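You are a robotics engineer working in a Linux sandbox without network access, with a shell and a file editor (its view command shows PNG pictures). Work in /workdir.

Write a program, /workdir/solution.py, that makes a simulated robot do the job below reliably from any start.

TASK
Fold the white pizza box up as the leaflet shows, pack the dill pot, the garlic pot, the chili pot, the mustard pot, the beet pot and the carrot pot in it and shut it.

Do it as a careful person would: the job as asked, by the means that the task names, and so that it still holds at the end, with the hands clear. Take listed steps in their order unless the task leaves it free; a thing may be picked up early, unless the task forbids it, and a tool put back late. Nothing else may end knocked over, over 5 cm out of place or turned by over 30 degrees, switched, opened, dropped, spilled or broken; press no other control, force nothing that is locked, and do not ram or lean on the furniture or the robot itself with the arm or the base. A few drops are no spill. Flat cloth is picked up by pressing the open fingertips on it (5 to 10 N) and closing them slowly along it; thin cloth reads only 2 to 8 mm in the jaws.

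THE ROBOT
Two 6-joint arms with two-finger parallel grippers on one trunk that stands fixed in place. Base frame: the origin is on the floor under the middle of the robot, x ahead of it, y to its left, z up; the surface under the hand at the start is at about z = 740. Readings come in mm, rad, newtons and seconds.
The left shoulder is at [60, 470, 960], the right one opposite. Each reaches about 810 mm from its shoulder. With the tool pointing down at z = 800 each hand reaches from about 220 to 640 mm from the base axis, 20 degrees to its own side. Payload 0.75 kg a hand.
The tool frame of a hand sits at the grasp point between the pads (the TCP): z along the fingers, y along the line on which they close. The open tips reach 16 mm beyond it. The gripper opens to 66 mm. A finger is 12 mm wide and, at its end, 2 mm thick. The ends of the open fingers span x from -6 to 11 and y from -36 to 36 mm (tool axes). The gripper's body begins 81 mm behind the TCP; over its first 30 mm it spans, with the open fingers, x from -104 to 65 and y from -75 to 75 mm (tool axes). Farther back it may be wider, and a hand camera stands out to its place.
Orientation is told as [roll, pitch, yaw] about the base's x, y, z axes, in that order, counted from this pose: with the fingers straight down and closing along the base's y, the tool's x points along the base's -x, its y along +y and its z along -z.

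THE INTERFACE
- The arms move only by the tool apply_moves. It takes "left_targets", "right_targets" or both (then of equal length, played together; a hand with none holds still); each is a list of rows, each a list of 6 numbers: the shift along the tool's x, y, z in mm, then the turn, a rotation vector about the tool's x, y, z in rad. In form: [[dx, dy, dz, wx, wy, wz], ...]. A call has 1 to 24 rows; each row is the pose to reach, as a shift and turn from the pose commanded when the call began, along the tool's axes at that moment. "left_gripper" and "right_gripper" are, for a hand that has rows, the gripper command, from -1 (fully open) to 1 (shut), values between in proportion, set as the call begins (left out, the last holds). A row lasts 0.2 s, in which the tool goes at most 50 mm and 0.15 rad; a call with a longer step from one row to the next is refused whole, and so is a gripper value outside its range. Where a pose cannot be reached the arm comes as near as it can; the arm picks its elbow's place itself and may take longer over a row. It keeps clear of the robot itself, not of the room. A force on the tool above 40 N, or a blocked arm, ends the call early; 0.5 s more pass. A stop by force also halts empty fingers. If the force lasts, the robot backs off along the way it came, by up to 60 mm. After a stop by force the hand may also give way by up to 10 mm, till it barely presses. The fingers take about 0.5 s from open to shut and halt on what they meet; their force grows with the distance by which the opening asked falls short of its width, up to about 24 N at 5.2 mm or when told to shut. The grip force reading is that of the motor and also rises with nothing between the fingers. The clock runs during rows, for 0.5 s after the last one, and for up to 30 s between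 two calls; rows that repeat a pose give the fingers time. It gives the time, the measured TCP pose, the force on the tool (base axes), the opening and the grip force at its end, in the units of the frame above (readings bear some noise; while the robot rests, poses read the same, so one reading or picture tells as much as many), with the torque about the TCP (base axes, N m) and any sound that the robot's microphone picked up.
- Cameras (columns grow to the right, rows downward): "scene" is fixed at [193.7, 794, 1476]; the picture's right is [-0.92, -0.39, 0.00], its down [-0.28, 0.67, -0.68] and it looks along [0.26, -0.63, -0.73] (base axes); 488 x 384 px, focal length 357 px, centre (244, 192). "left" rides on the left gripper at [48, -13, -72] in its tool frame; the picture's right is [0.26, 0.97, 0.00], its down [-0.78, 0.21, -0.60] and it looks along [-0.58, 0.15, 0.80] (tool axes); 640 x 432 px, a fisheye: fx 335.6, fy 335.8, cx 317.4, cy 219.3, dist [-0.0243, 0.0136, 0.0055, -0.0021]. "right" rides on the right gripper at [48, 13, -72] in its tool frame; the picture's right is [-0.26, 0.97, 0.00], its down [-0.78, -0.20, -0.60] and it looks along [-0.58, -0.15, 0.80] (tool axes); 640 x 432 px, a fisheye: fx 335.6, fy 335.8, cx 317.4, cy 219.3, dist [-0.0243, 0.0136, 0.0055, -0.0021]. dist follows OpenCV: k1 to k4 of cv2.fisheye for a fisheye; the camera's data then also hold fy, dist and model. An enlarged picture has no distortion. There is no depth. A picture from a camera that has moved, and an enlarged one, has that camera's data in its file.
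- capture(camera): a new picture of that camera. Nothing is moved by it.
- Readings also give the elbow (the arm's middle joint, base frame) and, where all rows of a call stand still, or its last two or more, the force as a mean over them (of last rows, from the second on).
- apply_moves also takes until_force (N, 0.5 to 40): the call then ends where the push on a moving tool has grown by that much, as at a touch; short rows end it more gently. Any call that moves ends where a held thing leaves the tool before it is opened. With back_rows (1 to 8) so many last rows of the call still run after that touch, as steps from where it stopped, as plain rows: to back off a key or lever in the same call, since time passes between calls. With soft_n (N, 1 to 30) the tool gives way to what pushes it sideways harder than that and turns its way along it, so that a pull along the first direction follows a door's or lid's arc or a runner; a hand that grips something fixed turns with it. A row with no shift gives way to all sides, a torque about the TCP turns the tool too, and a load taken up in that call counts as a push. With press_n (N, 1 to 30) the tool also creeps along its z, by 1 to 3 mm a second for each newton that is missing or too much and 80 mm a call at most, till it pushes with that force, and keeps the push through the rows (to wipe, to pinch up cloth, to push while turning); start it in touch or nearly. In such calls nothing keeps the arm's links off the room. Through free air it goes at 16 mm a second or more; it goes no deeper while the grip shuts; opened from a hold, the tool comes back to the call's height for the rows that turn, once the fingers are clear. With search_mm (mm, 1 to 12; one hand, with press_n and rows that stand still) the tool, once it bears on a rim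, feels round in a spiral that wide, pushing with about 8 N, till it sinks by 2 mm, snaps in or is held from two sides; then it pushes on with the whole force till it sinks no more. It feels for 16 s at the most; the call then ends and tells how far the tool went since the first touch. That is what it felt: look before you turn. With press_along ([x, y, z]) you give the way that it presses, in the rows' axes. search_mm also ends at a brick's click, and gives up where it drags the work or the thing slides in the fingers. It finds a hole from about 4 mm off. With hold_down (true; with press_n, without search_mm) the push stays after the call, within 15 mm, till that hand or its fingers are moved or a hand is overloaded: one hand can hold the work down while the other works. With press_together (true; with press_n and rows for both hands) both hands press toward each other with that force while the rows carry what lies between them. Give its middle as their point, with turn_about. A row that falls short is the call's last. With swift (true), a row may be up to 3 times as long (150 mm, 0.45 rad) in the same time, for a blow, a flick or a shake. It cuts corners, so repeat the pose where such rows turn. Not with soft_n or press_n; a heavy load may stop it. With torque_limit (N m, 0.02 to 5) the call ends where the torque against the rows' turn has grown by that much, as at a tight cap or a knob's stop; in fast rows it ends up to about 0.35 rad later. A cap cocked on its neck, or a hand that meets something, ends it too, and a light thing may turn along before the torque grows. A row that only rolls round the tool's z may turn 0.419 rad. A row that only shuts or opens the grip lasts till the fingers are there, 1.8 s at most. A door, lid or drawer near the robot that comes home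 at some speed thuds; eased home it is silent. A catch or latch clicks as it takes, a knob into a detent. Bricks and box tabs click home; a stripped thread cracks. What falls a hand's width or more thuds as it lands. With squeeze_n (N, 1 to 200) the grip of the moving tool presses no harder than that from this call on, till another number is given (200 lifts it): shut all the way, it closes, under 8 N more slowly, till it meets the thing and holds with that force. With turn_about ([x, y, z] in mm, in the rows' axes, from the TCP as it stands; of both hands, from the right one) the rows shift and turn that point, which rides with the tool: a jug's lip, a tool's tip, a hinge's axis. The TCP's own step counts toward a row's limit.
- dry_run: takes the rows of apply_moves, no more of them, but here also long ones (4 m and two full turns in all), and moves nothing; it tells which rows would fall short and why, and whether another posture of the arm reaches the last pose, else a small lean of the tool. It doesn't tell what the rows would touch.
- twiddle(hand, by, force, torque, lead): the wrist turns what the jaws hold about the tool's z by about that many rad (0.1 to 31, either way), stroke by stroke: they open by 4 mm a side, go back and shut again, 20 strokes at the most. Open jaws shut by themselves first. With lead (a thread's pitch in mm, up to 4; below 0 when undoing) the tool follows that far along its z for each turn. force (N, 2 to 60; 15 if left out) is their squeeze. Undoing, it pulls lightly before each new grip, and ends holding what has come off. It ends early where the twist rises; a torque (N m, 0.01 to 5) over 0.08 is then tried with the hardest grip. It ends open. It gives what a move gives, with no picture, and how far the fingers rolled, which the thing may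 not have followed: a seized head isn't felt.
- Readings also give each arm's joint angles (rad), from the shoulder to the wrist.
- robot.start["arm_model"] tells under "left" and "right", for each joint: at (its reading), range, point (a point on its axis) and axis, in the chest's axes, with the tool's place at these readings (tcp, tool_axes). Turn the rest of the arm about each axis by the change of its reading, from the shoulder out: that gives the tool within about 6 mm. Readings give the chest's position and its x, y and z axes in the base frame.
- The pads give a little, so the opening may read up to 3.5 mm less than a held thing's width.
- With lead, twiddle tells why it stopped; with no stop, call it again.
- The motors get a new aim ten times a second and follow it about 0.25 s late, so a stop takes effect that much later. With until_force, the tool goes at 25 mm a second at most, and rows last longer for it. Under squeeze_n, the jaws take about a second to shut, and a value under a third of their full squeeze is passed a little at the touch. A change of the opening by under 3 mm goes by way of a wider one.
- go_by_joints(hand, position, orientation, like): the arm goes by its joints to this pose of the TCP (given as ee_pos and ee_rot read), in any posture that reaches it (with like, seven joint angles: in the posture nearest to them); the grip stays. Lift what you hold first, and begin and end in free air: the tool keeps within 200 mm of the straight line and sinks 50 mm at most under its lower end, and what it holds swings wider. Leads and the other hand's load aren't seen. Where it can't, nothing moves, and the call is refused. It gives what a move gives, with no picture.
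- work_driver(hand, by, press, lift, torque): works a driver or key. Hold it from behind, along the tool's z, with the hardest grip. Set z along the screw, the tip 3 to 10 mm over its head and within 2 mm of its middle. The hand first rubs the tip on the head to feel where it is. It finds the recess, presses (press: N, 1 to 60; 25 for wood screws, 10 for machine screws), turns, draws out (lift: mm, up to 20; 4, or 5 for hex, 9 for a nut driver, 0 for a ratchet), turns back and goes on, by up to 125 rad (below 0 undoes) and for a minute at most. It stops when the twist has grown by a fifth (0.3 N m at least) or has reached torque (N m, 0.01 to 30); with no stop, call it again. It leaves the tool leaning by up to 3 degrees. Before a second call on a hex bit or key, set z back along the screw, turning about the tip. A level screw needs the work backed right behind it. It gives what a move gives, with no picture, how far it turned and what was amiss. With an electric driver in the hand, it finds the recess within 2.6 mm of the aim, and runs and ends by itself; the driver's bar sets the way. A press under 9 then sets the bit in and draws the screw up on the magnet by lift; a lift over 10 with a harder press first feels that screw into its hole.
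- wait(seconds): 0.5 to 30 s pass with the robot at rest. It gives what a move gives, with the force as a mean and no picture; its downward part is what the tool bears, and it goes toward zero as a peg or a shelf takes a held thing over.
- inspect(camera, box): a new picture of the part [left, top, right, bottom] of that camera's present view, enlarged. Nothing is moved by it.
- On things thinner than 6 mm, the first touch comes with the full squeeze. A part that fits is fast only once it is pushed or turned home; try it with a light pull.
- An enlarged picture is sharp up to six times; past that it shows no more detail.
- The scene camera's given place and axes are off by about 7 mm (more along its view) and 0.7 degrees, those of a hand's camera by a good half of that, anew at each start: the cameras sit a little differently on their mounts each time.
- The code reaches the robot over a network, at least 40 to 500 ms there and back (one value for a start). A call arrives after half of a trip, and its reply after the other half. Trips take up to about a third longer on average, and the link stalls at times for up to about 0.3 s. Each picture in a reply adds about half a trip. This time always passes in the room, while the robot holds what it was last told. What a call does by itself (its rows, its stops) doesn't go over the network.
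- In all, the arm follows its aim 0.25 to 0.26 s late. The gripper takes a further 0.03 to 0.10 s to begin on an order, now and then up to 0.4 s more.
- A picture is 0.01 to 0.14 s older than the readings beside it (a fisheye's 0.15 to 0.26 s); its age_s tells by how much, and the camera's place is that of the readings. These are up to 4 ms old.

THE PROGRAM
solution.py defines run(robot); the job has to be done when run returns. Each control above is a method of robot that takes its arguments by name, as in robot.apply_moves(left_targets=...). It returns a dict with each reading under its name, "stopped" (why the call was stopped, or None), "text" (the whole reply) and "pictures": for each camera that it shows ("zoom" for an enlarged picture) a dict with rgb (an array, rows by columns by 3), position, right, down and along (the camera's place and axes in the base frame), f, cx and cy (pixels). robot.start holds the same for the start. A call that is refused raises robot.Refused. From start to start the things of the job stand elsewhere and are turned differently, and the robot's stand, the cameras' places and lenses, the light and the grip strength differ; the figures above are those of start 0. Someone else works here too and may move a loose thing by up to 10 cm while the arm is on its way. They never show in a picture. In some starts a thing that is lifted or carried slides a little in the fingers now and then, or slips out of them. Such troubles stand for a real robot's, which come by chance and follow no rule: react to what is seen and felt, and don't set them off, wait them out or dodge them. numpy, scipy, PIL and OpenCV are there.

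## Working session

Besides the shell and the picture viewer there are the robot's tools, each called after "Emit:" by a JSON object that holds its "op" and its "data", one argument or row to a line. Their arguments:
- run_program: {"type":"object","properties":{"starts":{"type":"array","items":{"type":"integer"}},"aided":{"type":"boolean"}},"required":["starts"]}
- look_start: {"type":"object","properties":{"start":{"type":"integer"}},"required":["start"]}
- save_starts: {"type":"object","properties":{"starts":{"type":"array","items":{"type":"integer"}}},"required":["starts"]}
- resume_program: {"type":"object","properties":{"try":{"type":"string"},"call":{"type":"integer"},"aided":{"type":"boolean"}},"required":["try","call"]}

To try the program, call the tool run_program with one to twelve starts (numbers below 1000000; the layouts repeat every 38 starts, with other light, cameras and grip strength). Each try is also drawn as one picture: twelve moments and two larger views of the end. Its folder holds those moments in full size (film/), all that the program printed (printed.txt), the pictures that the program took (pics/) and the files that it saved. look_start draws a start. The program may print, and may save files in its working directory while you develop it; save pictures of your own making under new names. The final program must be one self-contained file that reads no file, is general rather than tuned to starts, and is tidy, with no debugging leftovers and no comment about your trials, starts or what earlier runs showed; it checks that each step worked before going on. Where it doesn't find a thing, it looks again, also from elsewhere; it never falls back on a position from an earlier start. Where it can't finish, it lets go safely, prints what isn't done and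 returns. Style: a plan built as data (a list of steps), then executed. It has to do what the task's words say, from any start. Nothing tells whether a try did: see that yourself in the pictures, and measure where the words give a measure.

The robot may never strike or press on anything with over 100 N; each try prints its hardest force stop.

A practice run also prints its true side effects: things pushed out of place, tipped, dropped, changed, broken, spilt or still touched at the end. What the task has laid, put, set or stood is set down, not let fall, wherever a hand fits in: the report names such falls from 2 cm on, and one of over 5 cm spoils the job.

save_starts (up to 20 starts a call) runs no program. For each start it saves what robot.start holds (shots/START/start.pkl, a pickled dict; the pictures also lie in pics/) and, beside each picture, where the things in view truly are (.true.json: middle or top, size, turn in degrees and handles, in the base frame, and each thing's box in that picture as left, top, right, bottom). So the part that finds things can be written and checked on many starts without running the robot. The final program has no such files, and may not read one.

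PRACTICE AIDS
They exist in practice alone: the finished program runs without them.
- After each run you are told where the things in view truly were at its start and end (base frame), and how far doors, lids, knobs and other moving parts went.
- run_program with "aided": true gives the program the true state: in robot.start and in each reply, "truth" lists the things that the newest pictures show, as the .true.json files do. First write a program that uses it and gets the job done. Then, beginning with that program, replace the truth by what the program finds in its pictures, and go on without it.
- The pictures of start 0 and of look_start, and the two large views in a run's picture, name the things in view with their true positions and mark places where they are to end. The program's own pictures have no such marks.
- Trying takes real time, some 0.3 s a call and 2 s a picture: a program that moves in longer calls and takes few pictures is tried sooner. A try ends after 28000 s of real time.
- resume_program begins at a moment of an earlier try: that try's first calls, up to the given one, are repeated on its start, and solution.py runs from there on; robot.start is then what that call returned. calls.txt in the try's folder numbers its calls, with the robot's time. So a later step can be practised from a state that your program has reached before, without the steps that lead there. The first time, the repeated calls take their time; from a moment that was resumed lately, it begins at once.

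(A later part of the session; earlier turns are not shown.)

```bash
cd /workdir; cat dbg.py exp.py; cat v/seg.sh v/sum.sh; cat v/samp.py
```

```text
# ===== dev hooks =====
import sys,os,pickle,traceback,time
np.set_printoptions(precision=1,suppress=True,linewidth=200)
class D: T={}; n=0; off=None; site=None; bot=None; S=0; fresh=set(); t0=0
def LOG(*a): print(*a,file=D.log); D.log.flush()
class Proxy:
    def __init__(s,r): s.r=r; s.start=r.start; s.Refused=r.Refused; s.upd(r.start)
    def upd(s,r):
        for t in r.get('truth') or []: D.T[t['name'].replace('white pizza box','').strip() or 'box']=t
        D.clock=r.get('clock',getattr(D,'clock',0))
    def __getattr__(s,k):
        def f(**kw):
            r=getattr(s.r,k)(**kw); D.n+=1; s.upd(r)
            if k=='capture': D.fresh={t['name'] for t in r.get('truth') or []}
            elif D.bot: D.bot.last=r; line(k,kw,r)
            return r
        return f
def tpose():
    b=D.T['box']; c=vec(*b['centre']); P=[(vec(0,0,0),c)]
    for n,q in (('left side',(-86.5,0)),('right side',(86.5,0)),('front wall',(0,-91.7)),('back wall',(0,91.6))):
        if n in D.T:
            w=vec(*D.T[n]['pivot'])
            if norm((c+rot_z(b['yaw'])@vec(*q,0)-w)[:2])<2.2: P.append((vec(*q,0),w))
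    m=np.array([p[0] for p in P]); w=np.array([p[1] for p in P]); mm=m-m.mean(0); ww=w-w.mean(0); y0=np.radians(b['yaw']); k=4000
    yaw=np.degrees(np.arctan2((mm[:,0]*ww[:,1]-mm[:,1]*ww[:,0]).sum()+k*np.sin(y0),(mm[:,:2]*ww[:,:2]).sum()+k*np.cos(y0)))
    c=w.mean(0)-rot_z(yaw)@m.mean(0); c[2]=TABLE; return c,yaw
def cal(p):
    t,d=D.off or (vec(0,0,0),0); return rot_z(d)@vec(p[0],p[1],TABLE)+t
def truebox():
    c,y=tpose(); b=Box(cal(c),y+(D.off[1] if D.off else 0))
    for n in HINGES:
        if n in D.T: b.angle[n]=D.T[n]['now']
    return b
AB=lambda n:''.join(w[0] for w in n.split())
def angs(b): return ' '.join(f'{AB(n)}={a:.0f}' for n,a in b.angle.items() if abs(a)>.9)
def line(k,kw,r):
    f=sys._getframe(2); st=[]
    while f and f.f_code.co_name!='attempt':
        if f.f_code.co_name not in('send','go','<genexpr>','move'): st.append(f.f_code.co_name)
        f=f.f_back
    a=D.bot.right if 'right_targets' in kw or kw.get('hand')=='right' else D.bot.left; rr=lambda v:' '.join('%.0f'%x for x in v)
    txt=' | '.join(l for l in r['text'].split('\n') if l and not l.startswith(('left_','right_','chest','clock','left joints','right joints','stops so'))).replace('the commanded pose is now the measured one','').replace('(the readings are from after the stop)','').replace('approached as far as the arm can','')[:130]
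    s=D.site; tb=truebox() if 'box' in D.T else None; F=a.value('contact_force'); out=f"{D.n} {'<'.join(st[:3])}: "
    if s is not None and 'carry' not in st and 'view' not in st and 'move_box' not in st:
        out+=(f"A {rr(s.tip())} B {rr((a.tip(s.flip)-s.origin)@s.axes)} ph {s.lean():.0f}" if a.side=='left' else f"R {rr((a.tip()-s.origin)@s.axes)}")+f" w {a.opening():.0f}/{a.grip_force():.0f} F {rr(F@s.axes)}"
        if tb:
            names=list(s.moved)[:3]+(['left front ear','right front ear','left side','right side'] if 'roll_front' in st else ['lid flap','left lid wing','right lid wing','left side','right side','left back ear','right back ear','front wall'] if isinstance(s,Lid) else [])
            out+=f" | {rr([tb.angle[n] for n in names])} | {rr(((tb.at(*s.hinge)-s.origin)@s.axes)[:2])} {(tb.yaw+s.facing-bearing(s.axes[:,0])+180)%360-180:.0f} {D.T['box']['tilt'] or ''}"
    else: out+=f"{a.side[0]} {rr(a.tip()-TABLE*UP)} w {a.opening():.0f}/{a.grip_force():.0f} F {rr(F)}"
    LOG(out,('!! '+txt) if txt else '')
_si=Site.look
def _sl(s,*a): D.site=s; return _si(s,*a)
Site.look=_sl
_hv=Site.hover
def _h(s,*a):
    if D.site is not s or getattr(D,'post',0)!=(s.flip,s.tilt): D.post=(s.flip,s.tilt); LOG('site',s.moved[:1],s.flip,s.tilt,'%.2f'%s.free)
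    D.site=s; return _hv(s,*a)
Site.hover=_h
_ll=Lid.look
def _l2(s,*a): D.site=s; return _ll(s,*a)
Lid.look=_l2
_ap=Arm.picture
def _p(s):
    pic=_ap(s); pic.n=D.n; pic.side=s.side; return pic
Arm.picture=_p
def dump(kind,pics,**k):
    with open('samples.pkl','ab') as f: pickle.dump(dict(kind=kind,pics=[(getattr(p,'n',0),getattr(p,'side',''),p.p,p.R) for p in pics],**k),f)
st_=lambda b:(b.centre.copy(),b.yaw,dict(b.angle))
_cal=Arm.calibrate
def _c(s,views,box,mv):
    _cal(s,views,box,mv); LOG('cal',s.side,len(views),np.degrees(s.offsets),box.centre,'%.1f'%box.yaw,s.info*10)
    if mv and 'box' in D.T: c,y=tpose(); D.off=(box.centre-rot_z(box.yaw-y)@c,box.yaw-y); LOG('truth',c,y)
Arm.calibrate=_c
_fb,_tr,_fp,_fr=find_blank,track,find_pots,free_run
def find_blank(pic):
    b=_fb(pic); t=truebox() if 'box' in D.T else None; LOG('blank',b and (b.centre,b.yaw),t and (t.centre,t.yaw)); return b
def track(box,pics,moved,pivot):
    t=truebox() if 'box' in D.T else None; prior=st_(box); t0=time.process_time(); g,sure=_tr(box,pics,moved,pivot); at=box.local(pivot)
    dump('track',pics,prior=prior,moved=tuple(moved),pivot=pivot,truth=t and st_(t),got=st_(g),ok=sure,step=D.step)
    ok=sure>=1-.12*(len(pics)-1)
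    LOG(f'{D.n} TRACK',len(pics),'%.2f'%sure,'ok' if ok else 'no',','.join(map(AB,moved)),g.centre[:2],'%.1f'%g.yaw,angs(g),'' if not t else f"ERR {(t.local(g.at(*at))-at)[:2]} {g.yaw-t.yaw:.1f} "+' '.join(f'{AB(n)}{g.angle[n]-t.angle[n]:+.0f}' for n in HINGES if abs(g.angle[n]-t.angle[n])>3.5),'%.1fs'%(time.process_time()-t0))
    return g,sure
def find_pots(pic,box):
    got=_fp(pic,box); t={n:cal(D.T[n]['centre'])+UP*(3 if D.T[n]['foot_top_z'][0]>741.5 else 0) for n in POTS if n in D.fresh}
    dump('pots',[pic],truth=t,box=st_(box),got=got)
    LOG(f'{D.n} POTS',' '.join(f'{n[:4]}{p[:2].round()}'+(f'e{norm((p-t[n])[:2]):.0f}' if n in t else '') for n,p in got.items()))
    return got
def free_run(pic,box):
    got=_fr(pic,box); dump('free',[pic],box=st_(box),got=got); LOG('free',got); return got
_at=attempt
def attempt(bot,step):
    D.bot=bot; D.step=step.text; D.site=None; LOG('==',step.text,D.n,'t=%.0f'%D.clock,'real %.0f'%(time.time()-D.t0)); return _at(bot,step)
_run=run
def run(robot):
    D.S=int(os.getcwd().split('start')[-1]); D.log=open('log.txt','w'); D.t0=time.time(); vary(D.S); so=sys.stdout
    class Tee:
        def write(s,t): so.write(t); D.log.write('>> '+t if t.strip() else t)
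        def flush(s): pass
    sys.stdout=Tee()
    try: _run(Proxy(robot))
    except Exception: traceback.print_exc(file=D.log); so.write('EXC '+traceback.format_exc()[-300:])
    if 'box' in D.T: LOG('END',D.n,'t=%.0f'%D.clock,'real %.0f'%(time.time()-D.t0),angs(truebox()))
    sys.stdout=so; D.log.flush()
def vary(S):
    pass
#!/bin/bash
# seg.sh run pattern nlines
awk -v pat="$2" -v n="$3" '$0~"^== "pat{on=1} on{print; if(++c>=n) exit}' runs/$1/log.txt | sed -e 's/<[a-z_<]*:/:/' -e 's/ *$//' | cut -c1-170
#!/bin/bash
# usage: sum.sh 058
for d in /workdir/runs/$1_*; do echo "$(basename $d) looks $(grep -c 'TRACK.* ok' $d/log.txt)+$(grep -c 'TRACK.* no' $d/log.txt) $(grep '^END' $d/log.txt)"; grep -E '^>> (Tr|Not|The (left|right))|Error' $d/log.txt | cut -c1-130 | uniq -c; done
import sys,pickle,json,os,re,functools,numpy as np,cv2
sys.path.insert(0,'/workdir')
from PIL import Image
import lib
def load(run):
    out=[]
    with open(f'/workdir/runs/{run}/samples.pkl','rb') as f:
        while True:
            try: out.append(pickle.load(f))
            except EOFError: break
    return out
@functools.cache
def names(run):
    calls={int(m.group(1)) for l in open(f'/workdir/runs/{run}/log.txt') for m in [re.match(r'(\d+) [a-z_<]',l)] if m}
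    fs=sorted((f[:-4] for f in os.listdir(f'/workdir/runs/{run}/pics') if f.endswith('png') and not f.startswith('000')),key=lambda f:int(f.split('_')[0]))
    caps=[n for n in range(1,max(calls)+3) if n not in calls]
    return dict(zip(caps,fs))
def pic(run,rec,k=0):
    n,side,p,R=rec
    f=f'/workdir/runs/{run}/pics/'+(names(run)[n] if n else '000_'+('scene','left','right')[k])
    d=json.load(open(f+'.json')); d['rgb']=np.array(Image.open(f+'.png').convert('RGB'))
    P=lib.Picture(d)
    if n: assert np.linalg.norm(P.p-p)<60,(f,P.p,p); P.p,P.R=p,R
    P.file=f; return P
def mk(t): return lib.Box(t[0].copy(),t[1],t[2])
def draw(P,box,img=None,col=(0,255,0),k=1):
    img=cv2.resize(P.rgb,None,fx=k,fy=k,interpolation=cv2.INTER_CUBIC) if img is None else img
    for n,(R,p) in box.frames().items():
        c=np.array(lib.PANELS[n].corners); c=np.c_[c,np.full(len(c),1.5)]@R.T+p
        pts=np.concatenate([np.linspace(a,b,8) for a,b in zip(c,np.roll(c,-1,0))])
        cv2.polylines(img,[((P.project(pts)+.5)*k*8-4).astype('i4')],True,col,1,cv2.LINE_AA,3)
    return img
def sheet(ims,cols,out,scale=1):
    ims=[cv2.resize(i,None,fx=scale,fy=scale,interpolation=cv2.INTER_AREA) if scale!=1 else i for i in ims]
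    while len(ims)%cols: ims.append(np.zeros_like(ims[0]))
    Image.fromarray(np.vstack([np.hstack(ims[i:i+cols]) for i in range(0,len(ims),cols)])).save(out)
def label(img,t):
    cv2.putText(img,str(t),(4,20),0,.65,(0,0,0),4); cv2.putText(img,str(t),(4,20),0,.65,(255,255,0),1); return img
def show(r,k=0,truth=False):
    s=load(r['run'])[r['i']]; P=pic(r['run'],s['pics'][k]); b=mk(r['truth'] if truth else r['got']); e=lib.outline(b,P); off,st=lib.measure(P,e,5); st=st/(1+(off/1.5)**4)
    img=P.rgb.copy()
    for uv,q in zip(e.uv,st): cv2.circle(img,(uv*8).astype(int),11,(int(255*(1-q)),int(255*q),0),-1,cv2.LINE_AA,3)
    return label(img,f"{r['run']}:{r['i']}")
```

```bash
cd /workdir; grep -n "cannot reach\|Trouble\|Not yet\|not clear\|STEP" runs/059_start72/log.txt | cut -c1-200; ls runs/059_start72
```

```text
807:>> Trouble (crease the inner wall): the left hand cannot reach there
809:>> The left hand is not clear: the left hand cannot reach there
810:>> Trouble (crease the inner wall): the left hand cannot reach there
812:>> The left hand is not clear: the left hand cannot reach there
813:>> Trouble (crease the inner wall): the left hand cannot reach there
815:>> The left hand is not clear: the left hand cannot reach there
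calls.txt
film
film.png
log.txt
pics
printed.txt
samples.pkl
solution.py
```

```bash
cd /workdir; sed -n 765,820p runs/059_start72/log.txt | cut -c1-200; tail -5 runs/059_start72/calls.txt | cut -c1-400
```

```text
743 to<plant<stroke: A -14 -1 5 B 52 -1 2 ph -3 w 66/0 F 5 4 -2 | 0 -0 | -0 0 0  
744 plant<stroke<lift_flap: A -12 1 3 B 53 1 0 ph -2 w 66/0 F -6 -4 2 | 0 -0 | 0 0 0  
745 press<plant<stroke: A -12 1 3 B 54 1 1 ph -2 w 66/0 F -4 -4 8 | 0 -0 | 0 0 0  
746 press<stroke<lift_flap: A -11 2 3 B 50 2 0 ph -2 w 61/6 F 0 0 14 | 0 -0 | 1 1 0  
747 stroke<lift_flap<stand_flap: A -7 1 3 B 49 1 0 ph -2 w 56/7 F 10 5 16 | 1 -0 | 1 1 0  
748 press<stroke<lift_flap: A -11 1 2 B 45 1 -0 ph -2 w 56/15 F 11 3 20 | 1 -0 | -2 0 -0  
749 press<stroke<lift_flap: A -11 1 2 B 44 1 6 ph 4 w 56/14 F 11 4 22 | 4 4 | -3 0 0  
750 press<stroke<lift_flap: A -14 0 2 B 39 0 15 ph 14 w 55/14 F 12 5 21 | 10 10 | -5 -1 -0  
751 press<stroke<lift_flap: A -16 -0 3 B 32 -0 24 ph 24 w 52/11 F 11 4 21 | 14 16 | -9 -1 -0  
752 press<stroke<lift_flap: A -17 -2 3 B 23 -1 30 ph 34 w 48/14 F 8 4 19 | 10 30 | -14 -2 -0  
753 press<stroke<lift_flap: A -18 -2 3 B 15 -2 36 ph 44 w 47/15 F 9 2 24 | 5 45 | -16 -2 -0  
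754 wait<stroke<lift_flap: A -18 -2 3 B 15 -2 35 ph 44 w 46/14 F 10 1 28 | 2 49 | -17 -3 -0  
755 press<release<stroke: A -16 -3 4 B 14 -3 34 ph 44 w 43/6 F 5 3 13 | 2 46 | -20 -4 -0  
756 press<slide_jaws<release: A -19 -4 4 B 28 -4 50 ph 44 w 66/0 F 1 2 4 | -0 25 | -22 -4 -0  
757 press<release<stroke: A -5 4 4 B 42 5 49 ph 44 w 65/0 F -7 -6 15 | -1 25 | -8 3 0  
758 leave<release<stroke: A 3 3 57 B 69 3 57 ph 0 w 66/0 F -6 -4 1 | -0 25 | -9 2 0  
759 rise<picture_from<look: A 0 2 67 B 67 2 66 ph -1 w 66/0 F 0 -1 -2 | -0 25 | -9 2 0  
760 swing<picture_from<look: A -110 -4 124 B -53 -37 124 ph -0 w 66/0 F 3 5 -0 | -0 25 | -9 2 0  
761 jaws<picture<_p: A -110 -4 124 B -53 -37 124 ph -0 w 66/0 F 4 4 -1 | -0 25 | -9 2 0  
762 TRACK 1 2.81 ok wt,iw [398.1 180.5] -6.4 wt=1 iw=23 ls=86 lfe=79 lbe=87 rs=69 rfe=80 rbe=90 ERR [-0.1  0.2] -0.0  0.3s
763 swing<hover<_h: A -13 -0 68 B 50 -0 65 ph -3 w 63/0 F -6 -4 -1 | -0 25 | 0 0 0  
764 to<plant<stroke: A -14 0 6 B 49 1 3 ph -3 w 63/0 F 2 1 1 | -0 25 | 0 0 0  
765 to<plant<stroke: A -15 -0 3 B 48 -0 0 ph -2 w 63/0 F 4 5 4 | -0 25 | 0 0 0  
766 to<plant<stroke: A -13 -2 4 B 49 -3 1 ph -3 w 63/0 F -5 -4 1 | -0 25 | -0 -0 0  
767 to<plant<stroke: A -14 1 7 B 49 1 3 ph -3 w 63/0 F 0 -0 -1 | -0 25 | -0 -0 0  
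768 to<plant<stroke: A -14 1 6 B 49 1 3 ph -3 w 63/0 F 4 5 -1 | -0 25 | -0 -0 0  
769 plant<stroke<lift_flap: A -14 -0 3 B 49 -0 0 ph -2 w 63/1 F 1 0 9 | -0 25 | -0 -0 0  
770 press<plant<stroke: A -14 -1 2 B 49 -0 -0 ph -2 w 63/1 F -2 -1 16 | 0 25 | -0 -0 0  
771 press<stroke<lift_flap: A -13 -0 3 B 43 0 0 ph -3 w 56/9 F -2 -2 14 | 0 25 | 1 0 0  
772 stroke<lift_flap<stand_flap: A -11 -0 2 B 42 -0 0 ph -2 w 52/0 F 10 5 16 | 1 26 | 0 0 0  
773 press<stroke<lift_flap: A -12 -1 2 B 40 -1 1 ph -2 w 52/14 F 10 3 24 | 1 26 | -1 -0 0  
774 press<stroke<lift_flap: A -12 -2 2 B 35 -2 6 ph 4 w 48/14 F 10 4 20 | 1 35 | -4 -0 0  
775 press<stroke<lift_flap: A -13 -2 3 B 25 -2 12 ph 14 w 40/11 F 10 4 21 | 2 44 | -12 -2 0  
776 press<stroke<lift_flap: A -15 -3 3 B 20 -3 18 ph 24 w 39/8 F 11 4 21 | 3 54 | -14 -3 0  
777 press<stroke<lift_flap: A -17 -3 3 B 14 -3 24 ph 34 w 38/5 F 12 4 19 | 4 65 | -16 -3 0  
778 press<stroke<lift_flap: A -21 -4 3 B 6 -4 29 ph 44 w 37/9 F 8 1 26 | 1 80 | -18 -4 -0  
779 wait<stroke<lift_flap: A -18 -4 6 B 9 -4 34 ph 45 w 39/9 F -1 -1 7 | 2 63 | -21 -4 -0  !! stopped (left hand): the force on the tool passed its limit at 42 N ; 
780 press<release<stroke: A -1 -11 18 B 24 -12 44 ph 46 w 36/1 F 0 -0 -2 | 3 59 | -5 -12 -1 1 
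781 press<slide_jaws<release: A 4 -4 30 B 39 -6 67 ph 47 w 51/0 F -0 -0 -2 | 1 40 | -4 -11 -1  
782 press<slide_jaws<release: A 1 -7 24 B 46 -9 72 ph 47 w 66/0 F -1 1 -3 | 1 40 | -4 -11 -1  
783 press<release<stroke: A 25 5 30 B 70 2 79 ph 47 w 66/0 F -2 -3 1 | 1 40 | -4 -11 -1  
784 leave<release<stroke: A 62 10 108 B 128 8 115 ph 5 w 66/0 F -2 -2 -1 | 1 40 | -4 -11 -1  
>> Trouble (crease the inner wall): the left hand cannot reach there
785 jaws<let_go: A 61 9 107 B 127 8 113 ph 5 w 66/0 F -3 -3 -0 | 1 40 | -4 -11 -1  
>> The left hand is not clear: the left hand cannot reach there
>> Trouble (crease the inner wall): the left hand cannot reach there
786 jaws<let_go: A 61 9 108 B 127 8 113 ph 5 w 66/0 F -2 -1 0 | 1 40 | -4 -11 -1  
>> The left hand is not clear: the left hand cannot reach there
>> Trouble (crease the inner wall): the left hand cannot reach there
787 jaws<let_go: A 61 9 108 B 127 8 113 ph 5 w 66/0 F -3 -2 0 | 1 40 | -4 -11 -1  
>> The left hand is not clear: the left hand cannot reach there
>> Not done: crease the inner wall; fold up the front wall; roll the inner wall over until its tabs click; fold up the right lid wing; fold up the left lid wing; fold up the lid flap; fold up the back
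END 787 t=1286 real 800 iw=40 ls=85 lfe=78 lbe=89 rs=70 rfe=80 rbe=90
783 1280.0 s apply_moves
784 1282.2 s apply_moves
785 1283.7 s apply_moves
786 1285.1 s apply_moves
787 1286.5 s apply_moves
```

View /workdir/runs/059_start72/film.png

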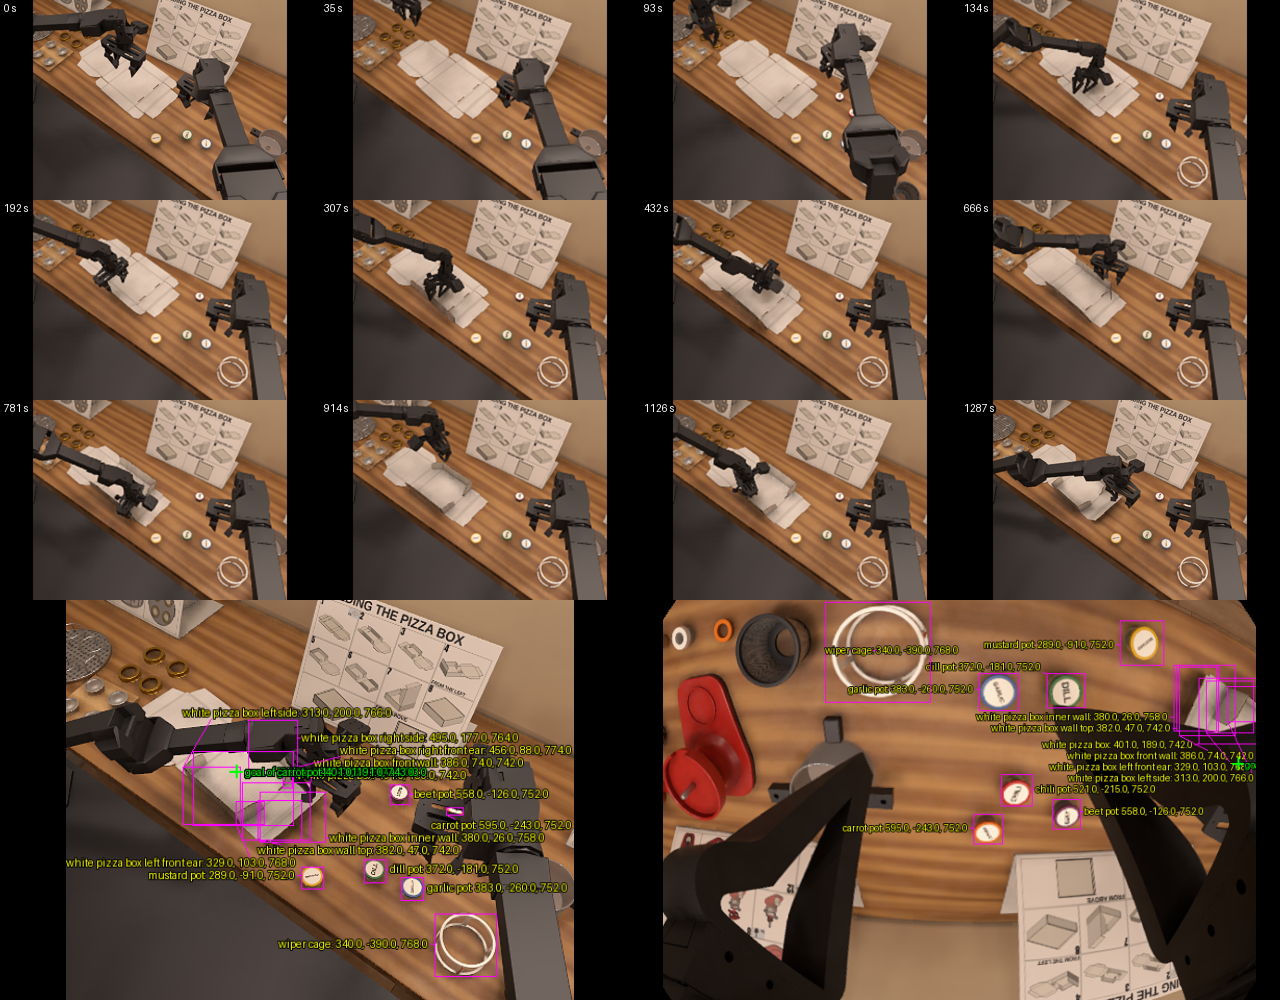

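```bash
cd /workdir; grep -l "wait<.*stopped" runs/05*/log.txt; grep -h "wait<.*stopped" runs/05*/log.txt | cut -c1-200; echo; grep -n "Trouble\|Not yet\|not clear\|^==" runs/059_start75/log.txt | cut -c1-200; v/seg.sh 059_start75 "shut the lid" 140 | grep -v "^[0-9]* to:"
```

```text
runs/052_start33/log.txt
runs/059_start42/log.txt
runs/059_start72/log.txt
854 wait<stroke<raise_front: A -6 0 6 B 18 1 30 ph 44 w 34/3 F -0 -0 0 | 90 -0 80 | -4 1 0  !! stopped (left hand): the force on the tool passed its limit at 42 N ; 
688 wait<fold_ear: A -38 -20 3 B -26 -24 5 ph 6 w 14/0 F 1 -1 0 | 134 | -1 5 1  !! stopped (left hand): the force on the tool passed its limit at 40 N ; 
779 wait<stroke<lift_flap: A -18 -4 6 B 9 -4 34 ph 45 w 39/9 F -1 -1 7 | 2 63 | -21 -4 -0  !! stopped (left hand): the force on the tool passed its limit at 42 N ; 

1:== find the blank 0 t=0 real 0
16:== measure the room on the table 17 t=28 real 20
22:== calibrate the right hand 22 t=45 real 28
33:== move pots out of the way 35 t=73 real 43
100:== fold up one side wall 101 t=192 real 101
263:== fold up the other side wall 262 t=469 real 256
382:== fold in the right front ear 379 t=682 real 378
487:== fold in the left front ear 480 t=868 real 488
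601:== fold in the right back ear 589 t=1068 real 612
701:== fold in the left back ear 685 t=1235 real 715
791:== crease the inner wall 771 t=1387 real 826
919:== fold up the front wall 897 t=1612 real 983
980:== roll the inner wall over until its tabs click 957 t=1729 real 1068
1070:>> Not yet done: roll the inner wall over until its tabs click
1145:== fold up the right lid wing 1118 t=2018 real 1264
1267:== fold up the left lid wing 1237 t=2244 real 1399
1371:== fold up the lid flap 1339 t=2427 real 1512
1466:== fold up the back wall and the lid 1433 t=2582 real 1619
1522:== pack the six pots 1487 t=2730 real 1722
1761:== shut the lid 1716 t=3204 real 1986
1824:>> Not yet done: shut the lid
== shut the lid 1716 t=3204 real 1986
1717 swing: l 315 176 82 w 44/0 F 0 0 1
1719 jaws: l 314 175 25 w 2/28 F 0 1 7
1720 move_box: l 326 213 28 w 2/28 F 3 -2 -2
1722 jaws: l 324 214 25 w 30/0 F 0 -1 1
1723 rise: l 328 210 79 w 30/0 F 1 -0 -3
1724 swing: l 431 285 245 w 66/0 F 1 -1 -2
1725 jaws: l 431 285 245 w 66/0 F 0 0 -1
1726 TRACK 1 1.50 ok  [409.6 201.5] -7.1 fw=90 wt=82 iw=98 bw=44 l=14 lf=73 ls=89 lfe=90 lbe=90 llw=92 rs=88 rfe=90 rbe=90 rlw=90 ERR [-0.1 -0.7] -0.2 wt-5 iw+6 0.1s
1727 rise<look<_l2: A -5 57 262 B -4 -9 263 ph 1 w 66/0 F -0 -1 -1 | 43 15 74 92 90 89 89 90 90 89 | 1 0 0
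1728 swing: A -14 47 282 B 43 80 283 ph 0 w 66/0 F -1 -3 -1 | 43 15 74 92 90 89 89 90 90 89 | 1 0 0
1729 jaws: A -14 47 283 B 43 81 283 ph 0 w 66/0 F -1 -2 -0 | 43 15 74 92 90 89 89 90 90 89 | 1 0 0
1730 TRACK 1 2.48 ok bw,l [408.4 202.8] -7.0 fw=89 wt=82 iw=98 bw=46 l=11 lf=73 ls=88 lfe=90 lbe=91 llw=92 rs=88 rfe=90 rbe=91 rlw=89 ERR [-1.2  0.5] -0.1 wt-5 iw+6 l-4 1
1731 swing: R -401 -58 228 w 0/22 F -2 1 -0 | 43 15 74 92 90 89 89 90 90 89 | -0 -1 0
1732 swing: R -222 83 156 w 0/22 F -3 1 0 | 43 15 74 92 90 89 89 90 90 89 | -0 -1 0
1733 swing: R -198 129 134 w 0/22 F -3 1 1 | 43 15 74 92 90 89 89 90 90 89 | -0 -1 0
1738 __init__: R -169 112 53 w 0/22 F -3 0 2 | 43 15 74 92 90 89 89 90 90 89 | -0 -1 0
1739 press: R -168 112 51 w 0/22 F -1 1 10 | 43 15 74 92 90 89 89 90 90 90 | -0 -1 0
1740 press: R -168 113 51 w 0/22 F 0 1 19 | 43 15 74 92 90 89 89 90 90 90 | -0 -1 0
1741 swing: A 92 -3 247 B 154 -3 224 ph -20 w 66/0 F 1 2 -0 | 43 15 74 92 90 89 89 90 90 90 | -0 -1 0
1743 push_to: A -112 -2 206 B -50 -2 184 ph -20 w 66/0 F 1 4 -0 | 43 24 74 92 90 89 89 90 90 90 | -0 -1 0
1744 push_to: A -149 -3 183 B -87 -3 161 ph -20 w 66/0 F 1 3 0 | 43 38 74 92 90 89 89 90 90 90 | -0 -1 0
1745 shut_lid: A -165 -3 163 B -100 -3 147 ph -14 w 66/0 F 2 3 -0 | 43 46 74 92 90 89 89 90 90 90 | -0 -1 0
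1746 shut_lid: A -177 -4 141 B -112 -4 133 ph -7 w 66/0 F 1 1 0 | 43 53 74 92 90 89 89 90 90 90 | -0 -1 0
1747 shut_lid: A -188 -3 118 B -122 -3 119 ph 0 w 66/0 F 3 3 1 | 43 53 74 92 90 89 89 90 90 90 | -0 -1 0
1748 shut_lid: A -196 -2 84 B -131 -2 98 ph 12 w 66/0 F 3 3 1 | 43 53 74 92 90 89 89 90 90 90 | -0 -1 0
1749 shut_lid: A -187 -1 84 B -133 -1 99 ph 16 w 56/0 F 3 4 1 | 43 69 74 92 90 89 89 90 90 90 | -0 -1 0
1750 shut_lid: A -176 -1 82 B -135 -1 99 ph 22 w 44/0 F 2 2 1 | 43 70 82 92 90 89 89 90 90 90 | -0 -1 0
1751 shut_lid: A -165 2 81 B -138 2 99 ph 33 w 33/0 F 2 3 1 | 43 76 97 92 90 89 89 90 90 90 | -0 -1 0
1752 shut_lid: A -164 1 74 B -145 1 87 ph 35 w 23/2 F -0 2 2 | 43 80 105 91 90 89 89 90 90 90 | 0 -1 0
1753 shut_lid: A -168 2 62 B -142 2 81 ph 37 w 32/0 F 1 2 2 | 43 82 96 91 90 89 89 90 90 90 | 0 -1 0
1754 shut_lid: A -180 1 74 B -138 1 81 ph 10 w 43/1 F -1 -0 6 | 43 81 90 91 90 89 89 90 90 90 | 0 -1 0
1755 shut_lid: A -182 -0 90 B -138 0 82 ph -10 w 45/0 F 2 1 6 | 43 79 91 91 90 89 89 90 90 90 | 0 -1 0
1756 leave: R -168 112 51 w 0/22 F 1 0 3 | 43 79 90 91 90 89 89 90 90 89 | 0 -1 0
1757 leave: R -198 128 127 w 0/22 F 5 -1 -3 | 43 80 89 91 89 89 89 90 90 89 | -1 1 1
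1758 swing: R -356 -43 208 w 66/0 F 3 -1 0 | 43 80 89 91 89 89 89 90 90 89 | -1 1 1
1759 swing: R -606 12 249 w 66/0 F 3 -2 1 | 43 80 89 91 89 89 89 90 90 89 | -1 1 1
1760 swing: R -621 53 264 w 66/0 F 2 -2 0 | 43 80 89 91 89 89 89 90 90 89 | -1 1 1
1761 shut_lid: A -187 -8 91 B -144 -7 82 ph -12 w 44/1 F 9 12 35 | 43 81 88 91 89 89 89 90 90 89 | -7 -4 1
1762 shut_lid: A -188 -8 91 B -144 -8 82 ph -12 w 44/0 F -0 -1 5 | 43 81 88 91 89 89 89 90 90 89 | -8 -5 1  !! stopped in row 2 (left hand): the force on the tool passed 
1763 wait: A -187 -8 91 B -144 -8 82 ph -12 w 44/0 F -1 -0 2 | 43 81 88 91 89 89 89 90 90 89 | -8 -5 1
1764 shut_lid: A -189 -13 101 B -145 -13 92 ph -12 w 44/0 F -1 0 -2 | 43 81 88 91 89 89 89 90 90 89 | -8 -5 1
1765 shut_lid: A -189 -11 105 B -146 -10 96 ph -12 w 44/0 F -2 -4 -2 | 43 81 88 91 89 89 89 90 90 89 | -8 -5 1
1766 shut_lid: A -188 -8 110 B -145 -7 101 ph -12 w 44/0 F -1 -2 -1 | 43 81 88 91 89 89 89 90 90 89 | -8 -5 1
1767 shut_lid: A -188 -12 128 B -145 -12 119 ph -12 w 44/0 F -0 -0 -2 | 43 81 88 91 89 89 89 90 90 89 | -8 -5 1
1768 shut_lid: A -189 -11 157 B -146 -11 148 ph -12 w 44/0 F 0 -1 -2 | 43 81 88 91 89 89 89 90 90 89 | -8 -5 1
1769 shut_lid: A -189 -11 219 B -145 -11 210 ph -12 w 44/0 F -1 -2 -2 | 43 81 88 91 89 89 89 90 90 89 | -8 -5 1
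1770 rise<look<_l2: A -189 -13 275 B -145 -13 266 ph -12 w 44/0 F -1 -0 -2 | 43 81 88 91 89 89 89 90 90 89 | -8 -5 1
1771 swing: A -188 -13 271 B -145 -13 262 ph -12 w 44/0 F -1 0 1 | 43 81 88 91 89 89 89 90 90 89 | -8 -5 1
1772 swing: A -70 45 281 B -13 78 282 ph 0 w 66/0 F -2 -3 1 | 86 81 88 91 89 89 89 89 90 89 | -8 -5 1
1773 jaws: A -70 45 281 B -13 78 282 ph 0 w 66/0 F -1 -3 0 | 86 81 88 91 89 89 89 89 90 89 | -8 -5 1
1774 TRACK 1 1.38 ok bw,l [413.5 193.9] -5.7 fw=89 wt=82 iw=98 bw=87 l=80 lf=88 ls=93 lfe=90 lbe=91 llw=92 rs=88 rfe=90 rbe=92 rlw=89 ERR [-1.4  0.4] -0.1 wt-9 iw+10 0.7s
1775 wait: A -60 52 283 B -2 84 283 ph 0 w 66/0 F -1 -1 0 | 86 81 88 91 89 89 89 89 89 89 | -0 -1 0
1776 swing: A -6 44 282 B -35 -15 282 ph 0 w 66/0 F 1 3 -1 | 86 81 88 91 89 89 89 89 89 89 | -0 -1 0
1777 jaws: A -5 43 282 B -35 -16 282 ph 0 w 66/0 F 1 3 -2 | 86 81 88 91 89 89 89 89 89 89 | -0 -1 0
1778 TRACK 1 3.09 ok bw,l [414.6 191.8] -5.7 fw=90 wt=82 iw=98 bw=88 l=79 lf=88 ls=93 lfe=90 lbe=91 llw=92 rs=92 rfe=90 rbe=92 rlw=89 ERR [-0.1 -1.6] -0.0 wt-9 iw+10 1.4s
>> Not yet done: shut the lid
1779 swing: A -3 143 265 B 61 127 265 ph 0 w 66/0 F -2 -3 1 | 86 81 88 91 89 89 89 89 89 89 | 2 0 0
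1780 swing: A 0 46 282 B -26 -14 282 ph 0 w 66/0 F 0 4 -1 | 86 81 88 91 89 89 89 89 89 89 | 2 0 0
1781 jaws: A 0 46 282 B -27 -14 282 ph 0 w 66/0 F 1 3 -2 | 86 81 88 91 89 89 89 89 89 89 | 2 0 0
1782 TRACK 1 3.05 ok bw,l [414.4 191.2] -5.7 fw=90 wt=82 iw=98 bw=87 l=80 lf=88 ls=93 lfe=90 lbe=91 llw=92 rs=92 rfe=90 rbe=92 rlw=89 ERR [-0.2 -2.2] -0.1 wt-9 iw+10 0.7s
1783 swing: A -4 45 282 B -34 -14 282 ph -0 w 66/0 F 1 3 -1 | 86 81 88 91 89 89 89 89 89 89 | 2 -0 0
1784 jaws: A -5 45 282 B -34 -14 282 ph -0 w 66/0 F 1 2 -1 | 86 81 88 91 89 89 89 89 89 89 | 2 -0 0
1785 TRACK 1 3.01 ok bw,l [414.7 192. ] -5.7 fw=90 wt=82 iw=98 bw=89 l=78 lf=88 ls=93 lfe=90 lbe=91 llw=92 rs=92 rfe=90 rbe=92 rlw=89 ERR [-0.  -1.5] -0.1 wt-9 iw+10 0.7s
1786 swing: R -610 73 263 w 66/0 F -0 -1 0 | 86 81 88 91 89 89 89 89 89 89 | 1 0 0
1787 swing: R -361 -19 204 w 0/22 F -3 2 0 | 86 81 88 91 89 89 89 89 89 89 | 1 0 0
1788 swing: R -195 130 133 w 0/22 F -2 1 1 | 86 81 88 91 89 89 89 89 89 89 | 1 0 0
1793 __init__: R -169 109 53 w 0/21 F -2 0 2 | 86 46 74 91 89 89 89 89 89 89 | 2 0 0
1794 press: R -168 109 51 w 0/22 F -4 1 14 | 86 46 74 91 89 89 89 89 89 90 | 2 0 0
1795 swing: A -173 13 180 B -111 13 157 ph -20 w 66/0 F 0 -1 1 | 86 46 74 91 89 89 89 89 89 90 | 2 0 0
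1797 push_to: A -152 1 178 B -90 2 156 ph -20 w 66/0 F -2 -3 -1 | 86 46 74 91 89 89 89 89 89 90 | 2 0 0
1798 shut_lid: A -167 -1 162 B -103 -1 146 ph -14 w 66/0 F 1 3 -1 | 86 46 74 91 89 89 89 89 89 90 | 2 0 0
1799 shut_lid: A -179 -1 142 B -114 -0 134 ph -7 w 66/0 F 1 2 -1 | 86 46 74 91 89 89 89 89 89 90 | 2 0 0
1800 shut_lid: A -188 -1 118 B -122 -1 119 ph 0 w 66/0 F 4 2 -0 | 86 46 74 91 89 89 89 89 89 90 | 2 0 0
1801 shut_lid: A -197 -0 81 B -133 0 95 ph 12 w 66/0 F 2 2 1 | 86 46 74 91 89 89 89 89 89 90 | 2 0 0
1802 shut_lid: A -186 -0 83 B -132 -0 98 ph 16 w 56/0 F 3 3 1 | 86 46 74 91 89 89 89 89 89 90 | 2 0 0
1803 shut_lid: A -174 0 81 B -133 1 98 ph 22 w 44/0 F 2 2 0 | 86 46 74 91 89 89 89 89 89 90 | 2 0 0
1804 shut_lid: A -160 2 81 B -133 1 98 ph 34 w 32/0 F 3 3 0 | 86 46 74 91 89 89 89 89 89 90 | 2 0 0
1805 shut_lid: A -160 0 71 B -134 0 89 ph 35 w 32/0 F 4 2 1 | 86 46 74 91 89 89 89 89 89 90 | 2 0 0
1806 shut_lid: A -162 1 61 B -137 1 80 ph 37 w 32/0 F 5 3 0 | 86 46 74 91 89 89 89 89 89 90 | 2 0 0
1807 shut_lid: A -178 1 63 B -136 1 71 ph 11 w 42/0 F -4 -3 -1 | 86 46 74 91 89 89 89 89 89 90 | 2 0 0
1808 shut_lid: A -180 0 80 B -137 0 73 ph -10 w 44/0 F -3 -3 -0 | 86 46 74 91 89 89 89 89 89 90 | 2 -0 -0
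1809 leave: R -167 109 51 w 0/22 F -2 1 1 | 86 46 74 91 89 89 89 89 89 89 | 2 -0 -0
1810 leave: R -194 128 127 w 0/22 F 3 -1 -2 | 86 46 74 91 89 89 89 89 89 89 | -1 3 1
1811 swing: R -408 -33 207 w 66/0 F 3 -2 -0 | 86 46 74 91 89 89 89 89 89 89 | -1 3 1
1812 swing: R -611 73 264 w 66/0 F 1 -2 1 | 86 46 74 91 89 89 89 89 89 89 | -1 3 1
1813 shut_lid: A -185 -0 60 B -142 0 52 ph -10 w 44/0 F 0 -1 1 | 86 46 74 91 89 89 89 89 89 89 | -1 3 1
1814 shut_lid: A -182 3 50 B -139 4 42 ph -9 w 44/0 F -1 -1 3 | 47 46 74 91 89 89 89 89 89 89 | -1 3 1
1815 wait: A -183 4 48 B -140 5 41 ph -9 w 44/0 F 0 1 5 | 46 46 74 91 89 89 89 89 89 89 | -1 3 1
1816 shut_lid: A -184 5 50 B -141 5 43 ph -9 w 44/0 F 0 -0 -2 | 46 46 74 91 89 89 89 89 89 89 | -1 3 1
1817 shut_lid: A -183 6 50 B -140 7 43 ph -9 w 44/0 F -1 -2 -2 | 46 46 74 91 89 89 89 89 89 89 | -1 3 1
1818 shut_lid: A -180 7 56 B -137 8 49 ph -8 w 44/0 F -1 -1 -2 | 46 46 74 91 89 89 89 89 89 89 | -0 3 1
1819 shut_lid: A -182 5 71 B -139 6 64 ph -9 w 44/0 F -1 -0 -2 | 46 46 74 91 89 89 89 89 89 89 | -0 3 1
1820 shut_lid: A -181 4 103 B -137 4 96 ph -9 w 44/0 F -1 -2 -3 | 46 46 74 91 89 89 89 89 89 89 | -0 3 1
1821 shut_lid: A -182 5 162 B -139 6 155 ph -9 w 44/0 F -0 -1 -1 | 46 45 74 91 89 89 89 89 89 89 | -0 3 1
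1822 rise<look<_l2: A -181 5 260 B -137 6 254 ph -8 w 44/0 F -0 -0 -1 | 46 45 74 91 89 89 89 89 89 89 | -0 3 1
1823 swing: A -29 68 280 B 7 13 280 ph 0 w 66/0 F -2 -4 1 | 46 45 74 91 89 89 89 89 89 89 | -0 3 1
1824 jaws: A -29 68 280 B 7 13 280 ph 0 w 66/0 F -1 -3 -0 | 46 45 74 91 89 89 89 89 89 89 | -0 3 1
1825 TRACK 1 0.57 no bw,l [414.2 189.4] -5.2 fw=91 wt=82 iw=98 bw=46 l=46 lf=91 ls=87 lfe=90 lbe=91 llw=92 rs=91 rfe=90 rbe=92 rlw=89 ERR [ 1.6 -1.7] -0.2 wt-9 iw+10 lf+1
1826 swing: A -116 60 306 B -50 64 306 ph -0 w 66/0 F 1 3 -1 | 46 45 74 91 89 89 89 89 89 89 | -0 3 1
1827 jaws: A -116 59 306 B -50 63 306 ph -0 w 66/0 F 2 2 -1 | 46 45 74 91 89 89 89 89 89 89 | -0 3 1
1828 TRACK 2 1.67 ok bw,l [409.9 183.3] -5.0 fw=98 wt=82 iw=98 bw=88 l=88 lf=88 ls=91 lfe=90 lbe=91 llw=92 rs=87 rfe=92 rbe=92 rlw=89 ERR [-2.2 -8.2] -0.0 fw+9 wt-9 iw+10
1829 wait: A -107 55 306 B -42 59 306 ph -0 w 66/0 F 1 1 -0 | 46 45 74 91 89 89 89 89 89 89 | 8 -2 0
1830 swing: A -30 66 280 B 6 11 280 ph 0 w 66/0 F -1 -4 1 | 46 45 74 91 89 89 89 89 89 89 | 8 -2 0
1831 jaws: A -30 65 279 B 7 10 280 ph 0 w 66/0 F -2 -3 1 | 46 45 74 91 89 89 89 89 89 89 | 8 -2 0
1832 TRACK 1 0.44 no bw,l [410.5 190.7] -5.0 fw=90 wt=82 iw=98 bw=87 l=88 lf=88 ls=91 lfe=90 lbe=91 llw=92 rs=87 rfe=90 rbe=92 rlw=89 ERR [-2.3 -0.7] -0.1 wt-9 iw+10 bw+4
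1833 swing: A -117 58 306 B -51 62 306 ph 0 w 66/0 F 2 3 -2 | 46 45 74 91 89 89 89 89 89 89 | 8 -2 0
1834 jaws: A -117 58 306 B -51 62 307 ph 0 w 66/0 F 2 2 -1 | 46 45 74 91 89 89 89 89 89 89 | 8 -2 0
1835 TRACK 2 2.02 ok bw,l [409.4 183.2] -4.9 fw=99 wt=82 iw=98 bw=87 l=88 lf=88 ls=92 lfe=91 lbe=91 llw=92 rs=86 rfe=92 rbe=92 rlw=89 ERR [-2.7 -8.3] 0.0 fw+9 wt-9 iw+10 
1836 swing: A 8 138 265 B 71 121 265 ph 0 w 66/0 F -1 -4 1 | 46 45 74 91 89 89 89 89 89 89 | 8 -3 -0
>> The box is folded, packed and shut.
END 1836 t=3537 real 2170 fw=89 wt=91 iw=88 bw=46 l=45 lf=74 ls=89 lfe=90 lbe=89 llw=91 rs=89 rfe=90 rbe=89 rlw=89
```

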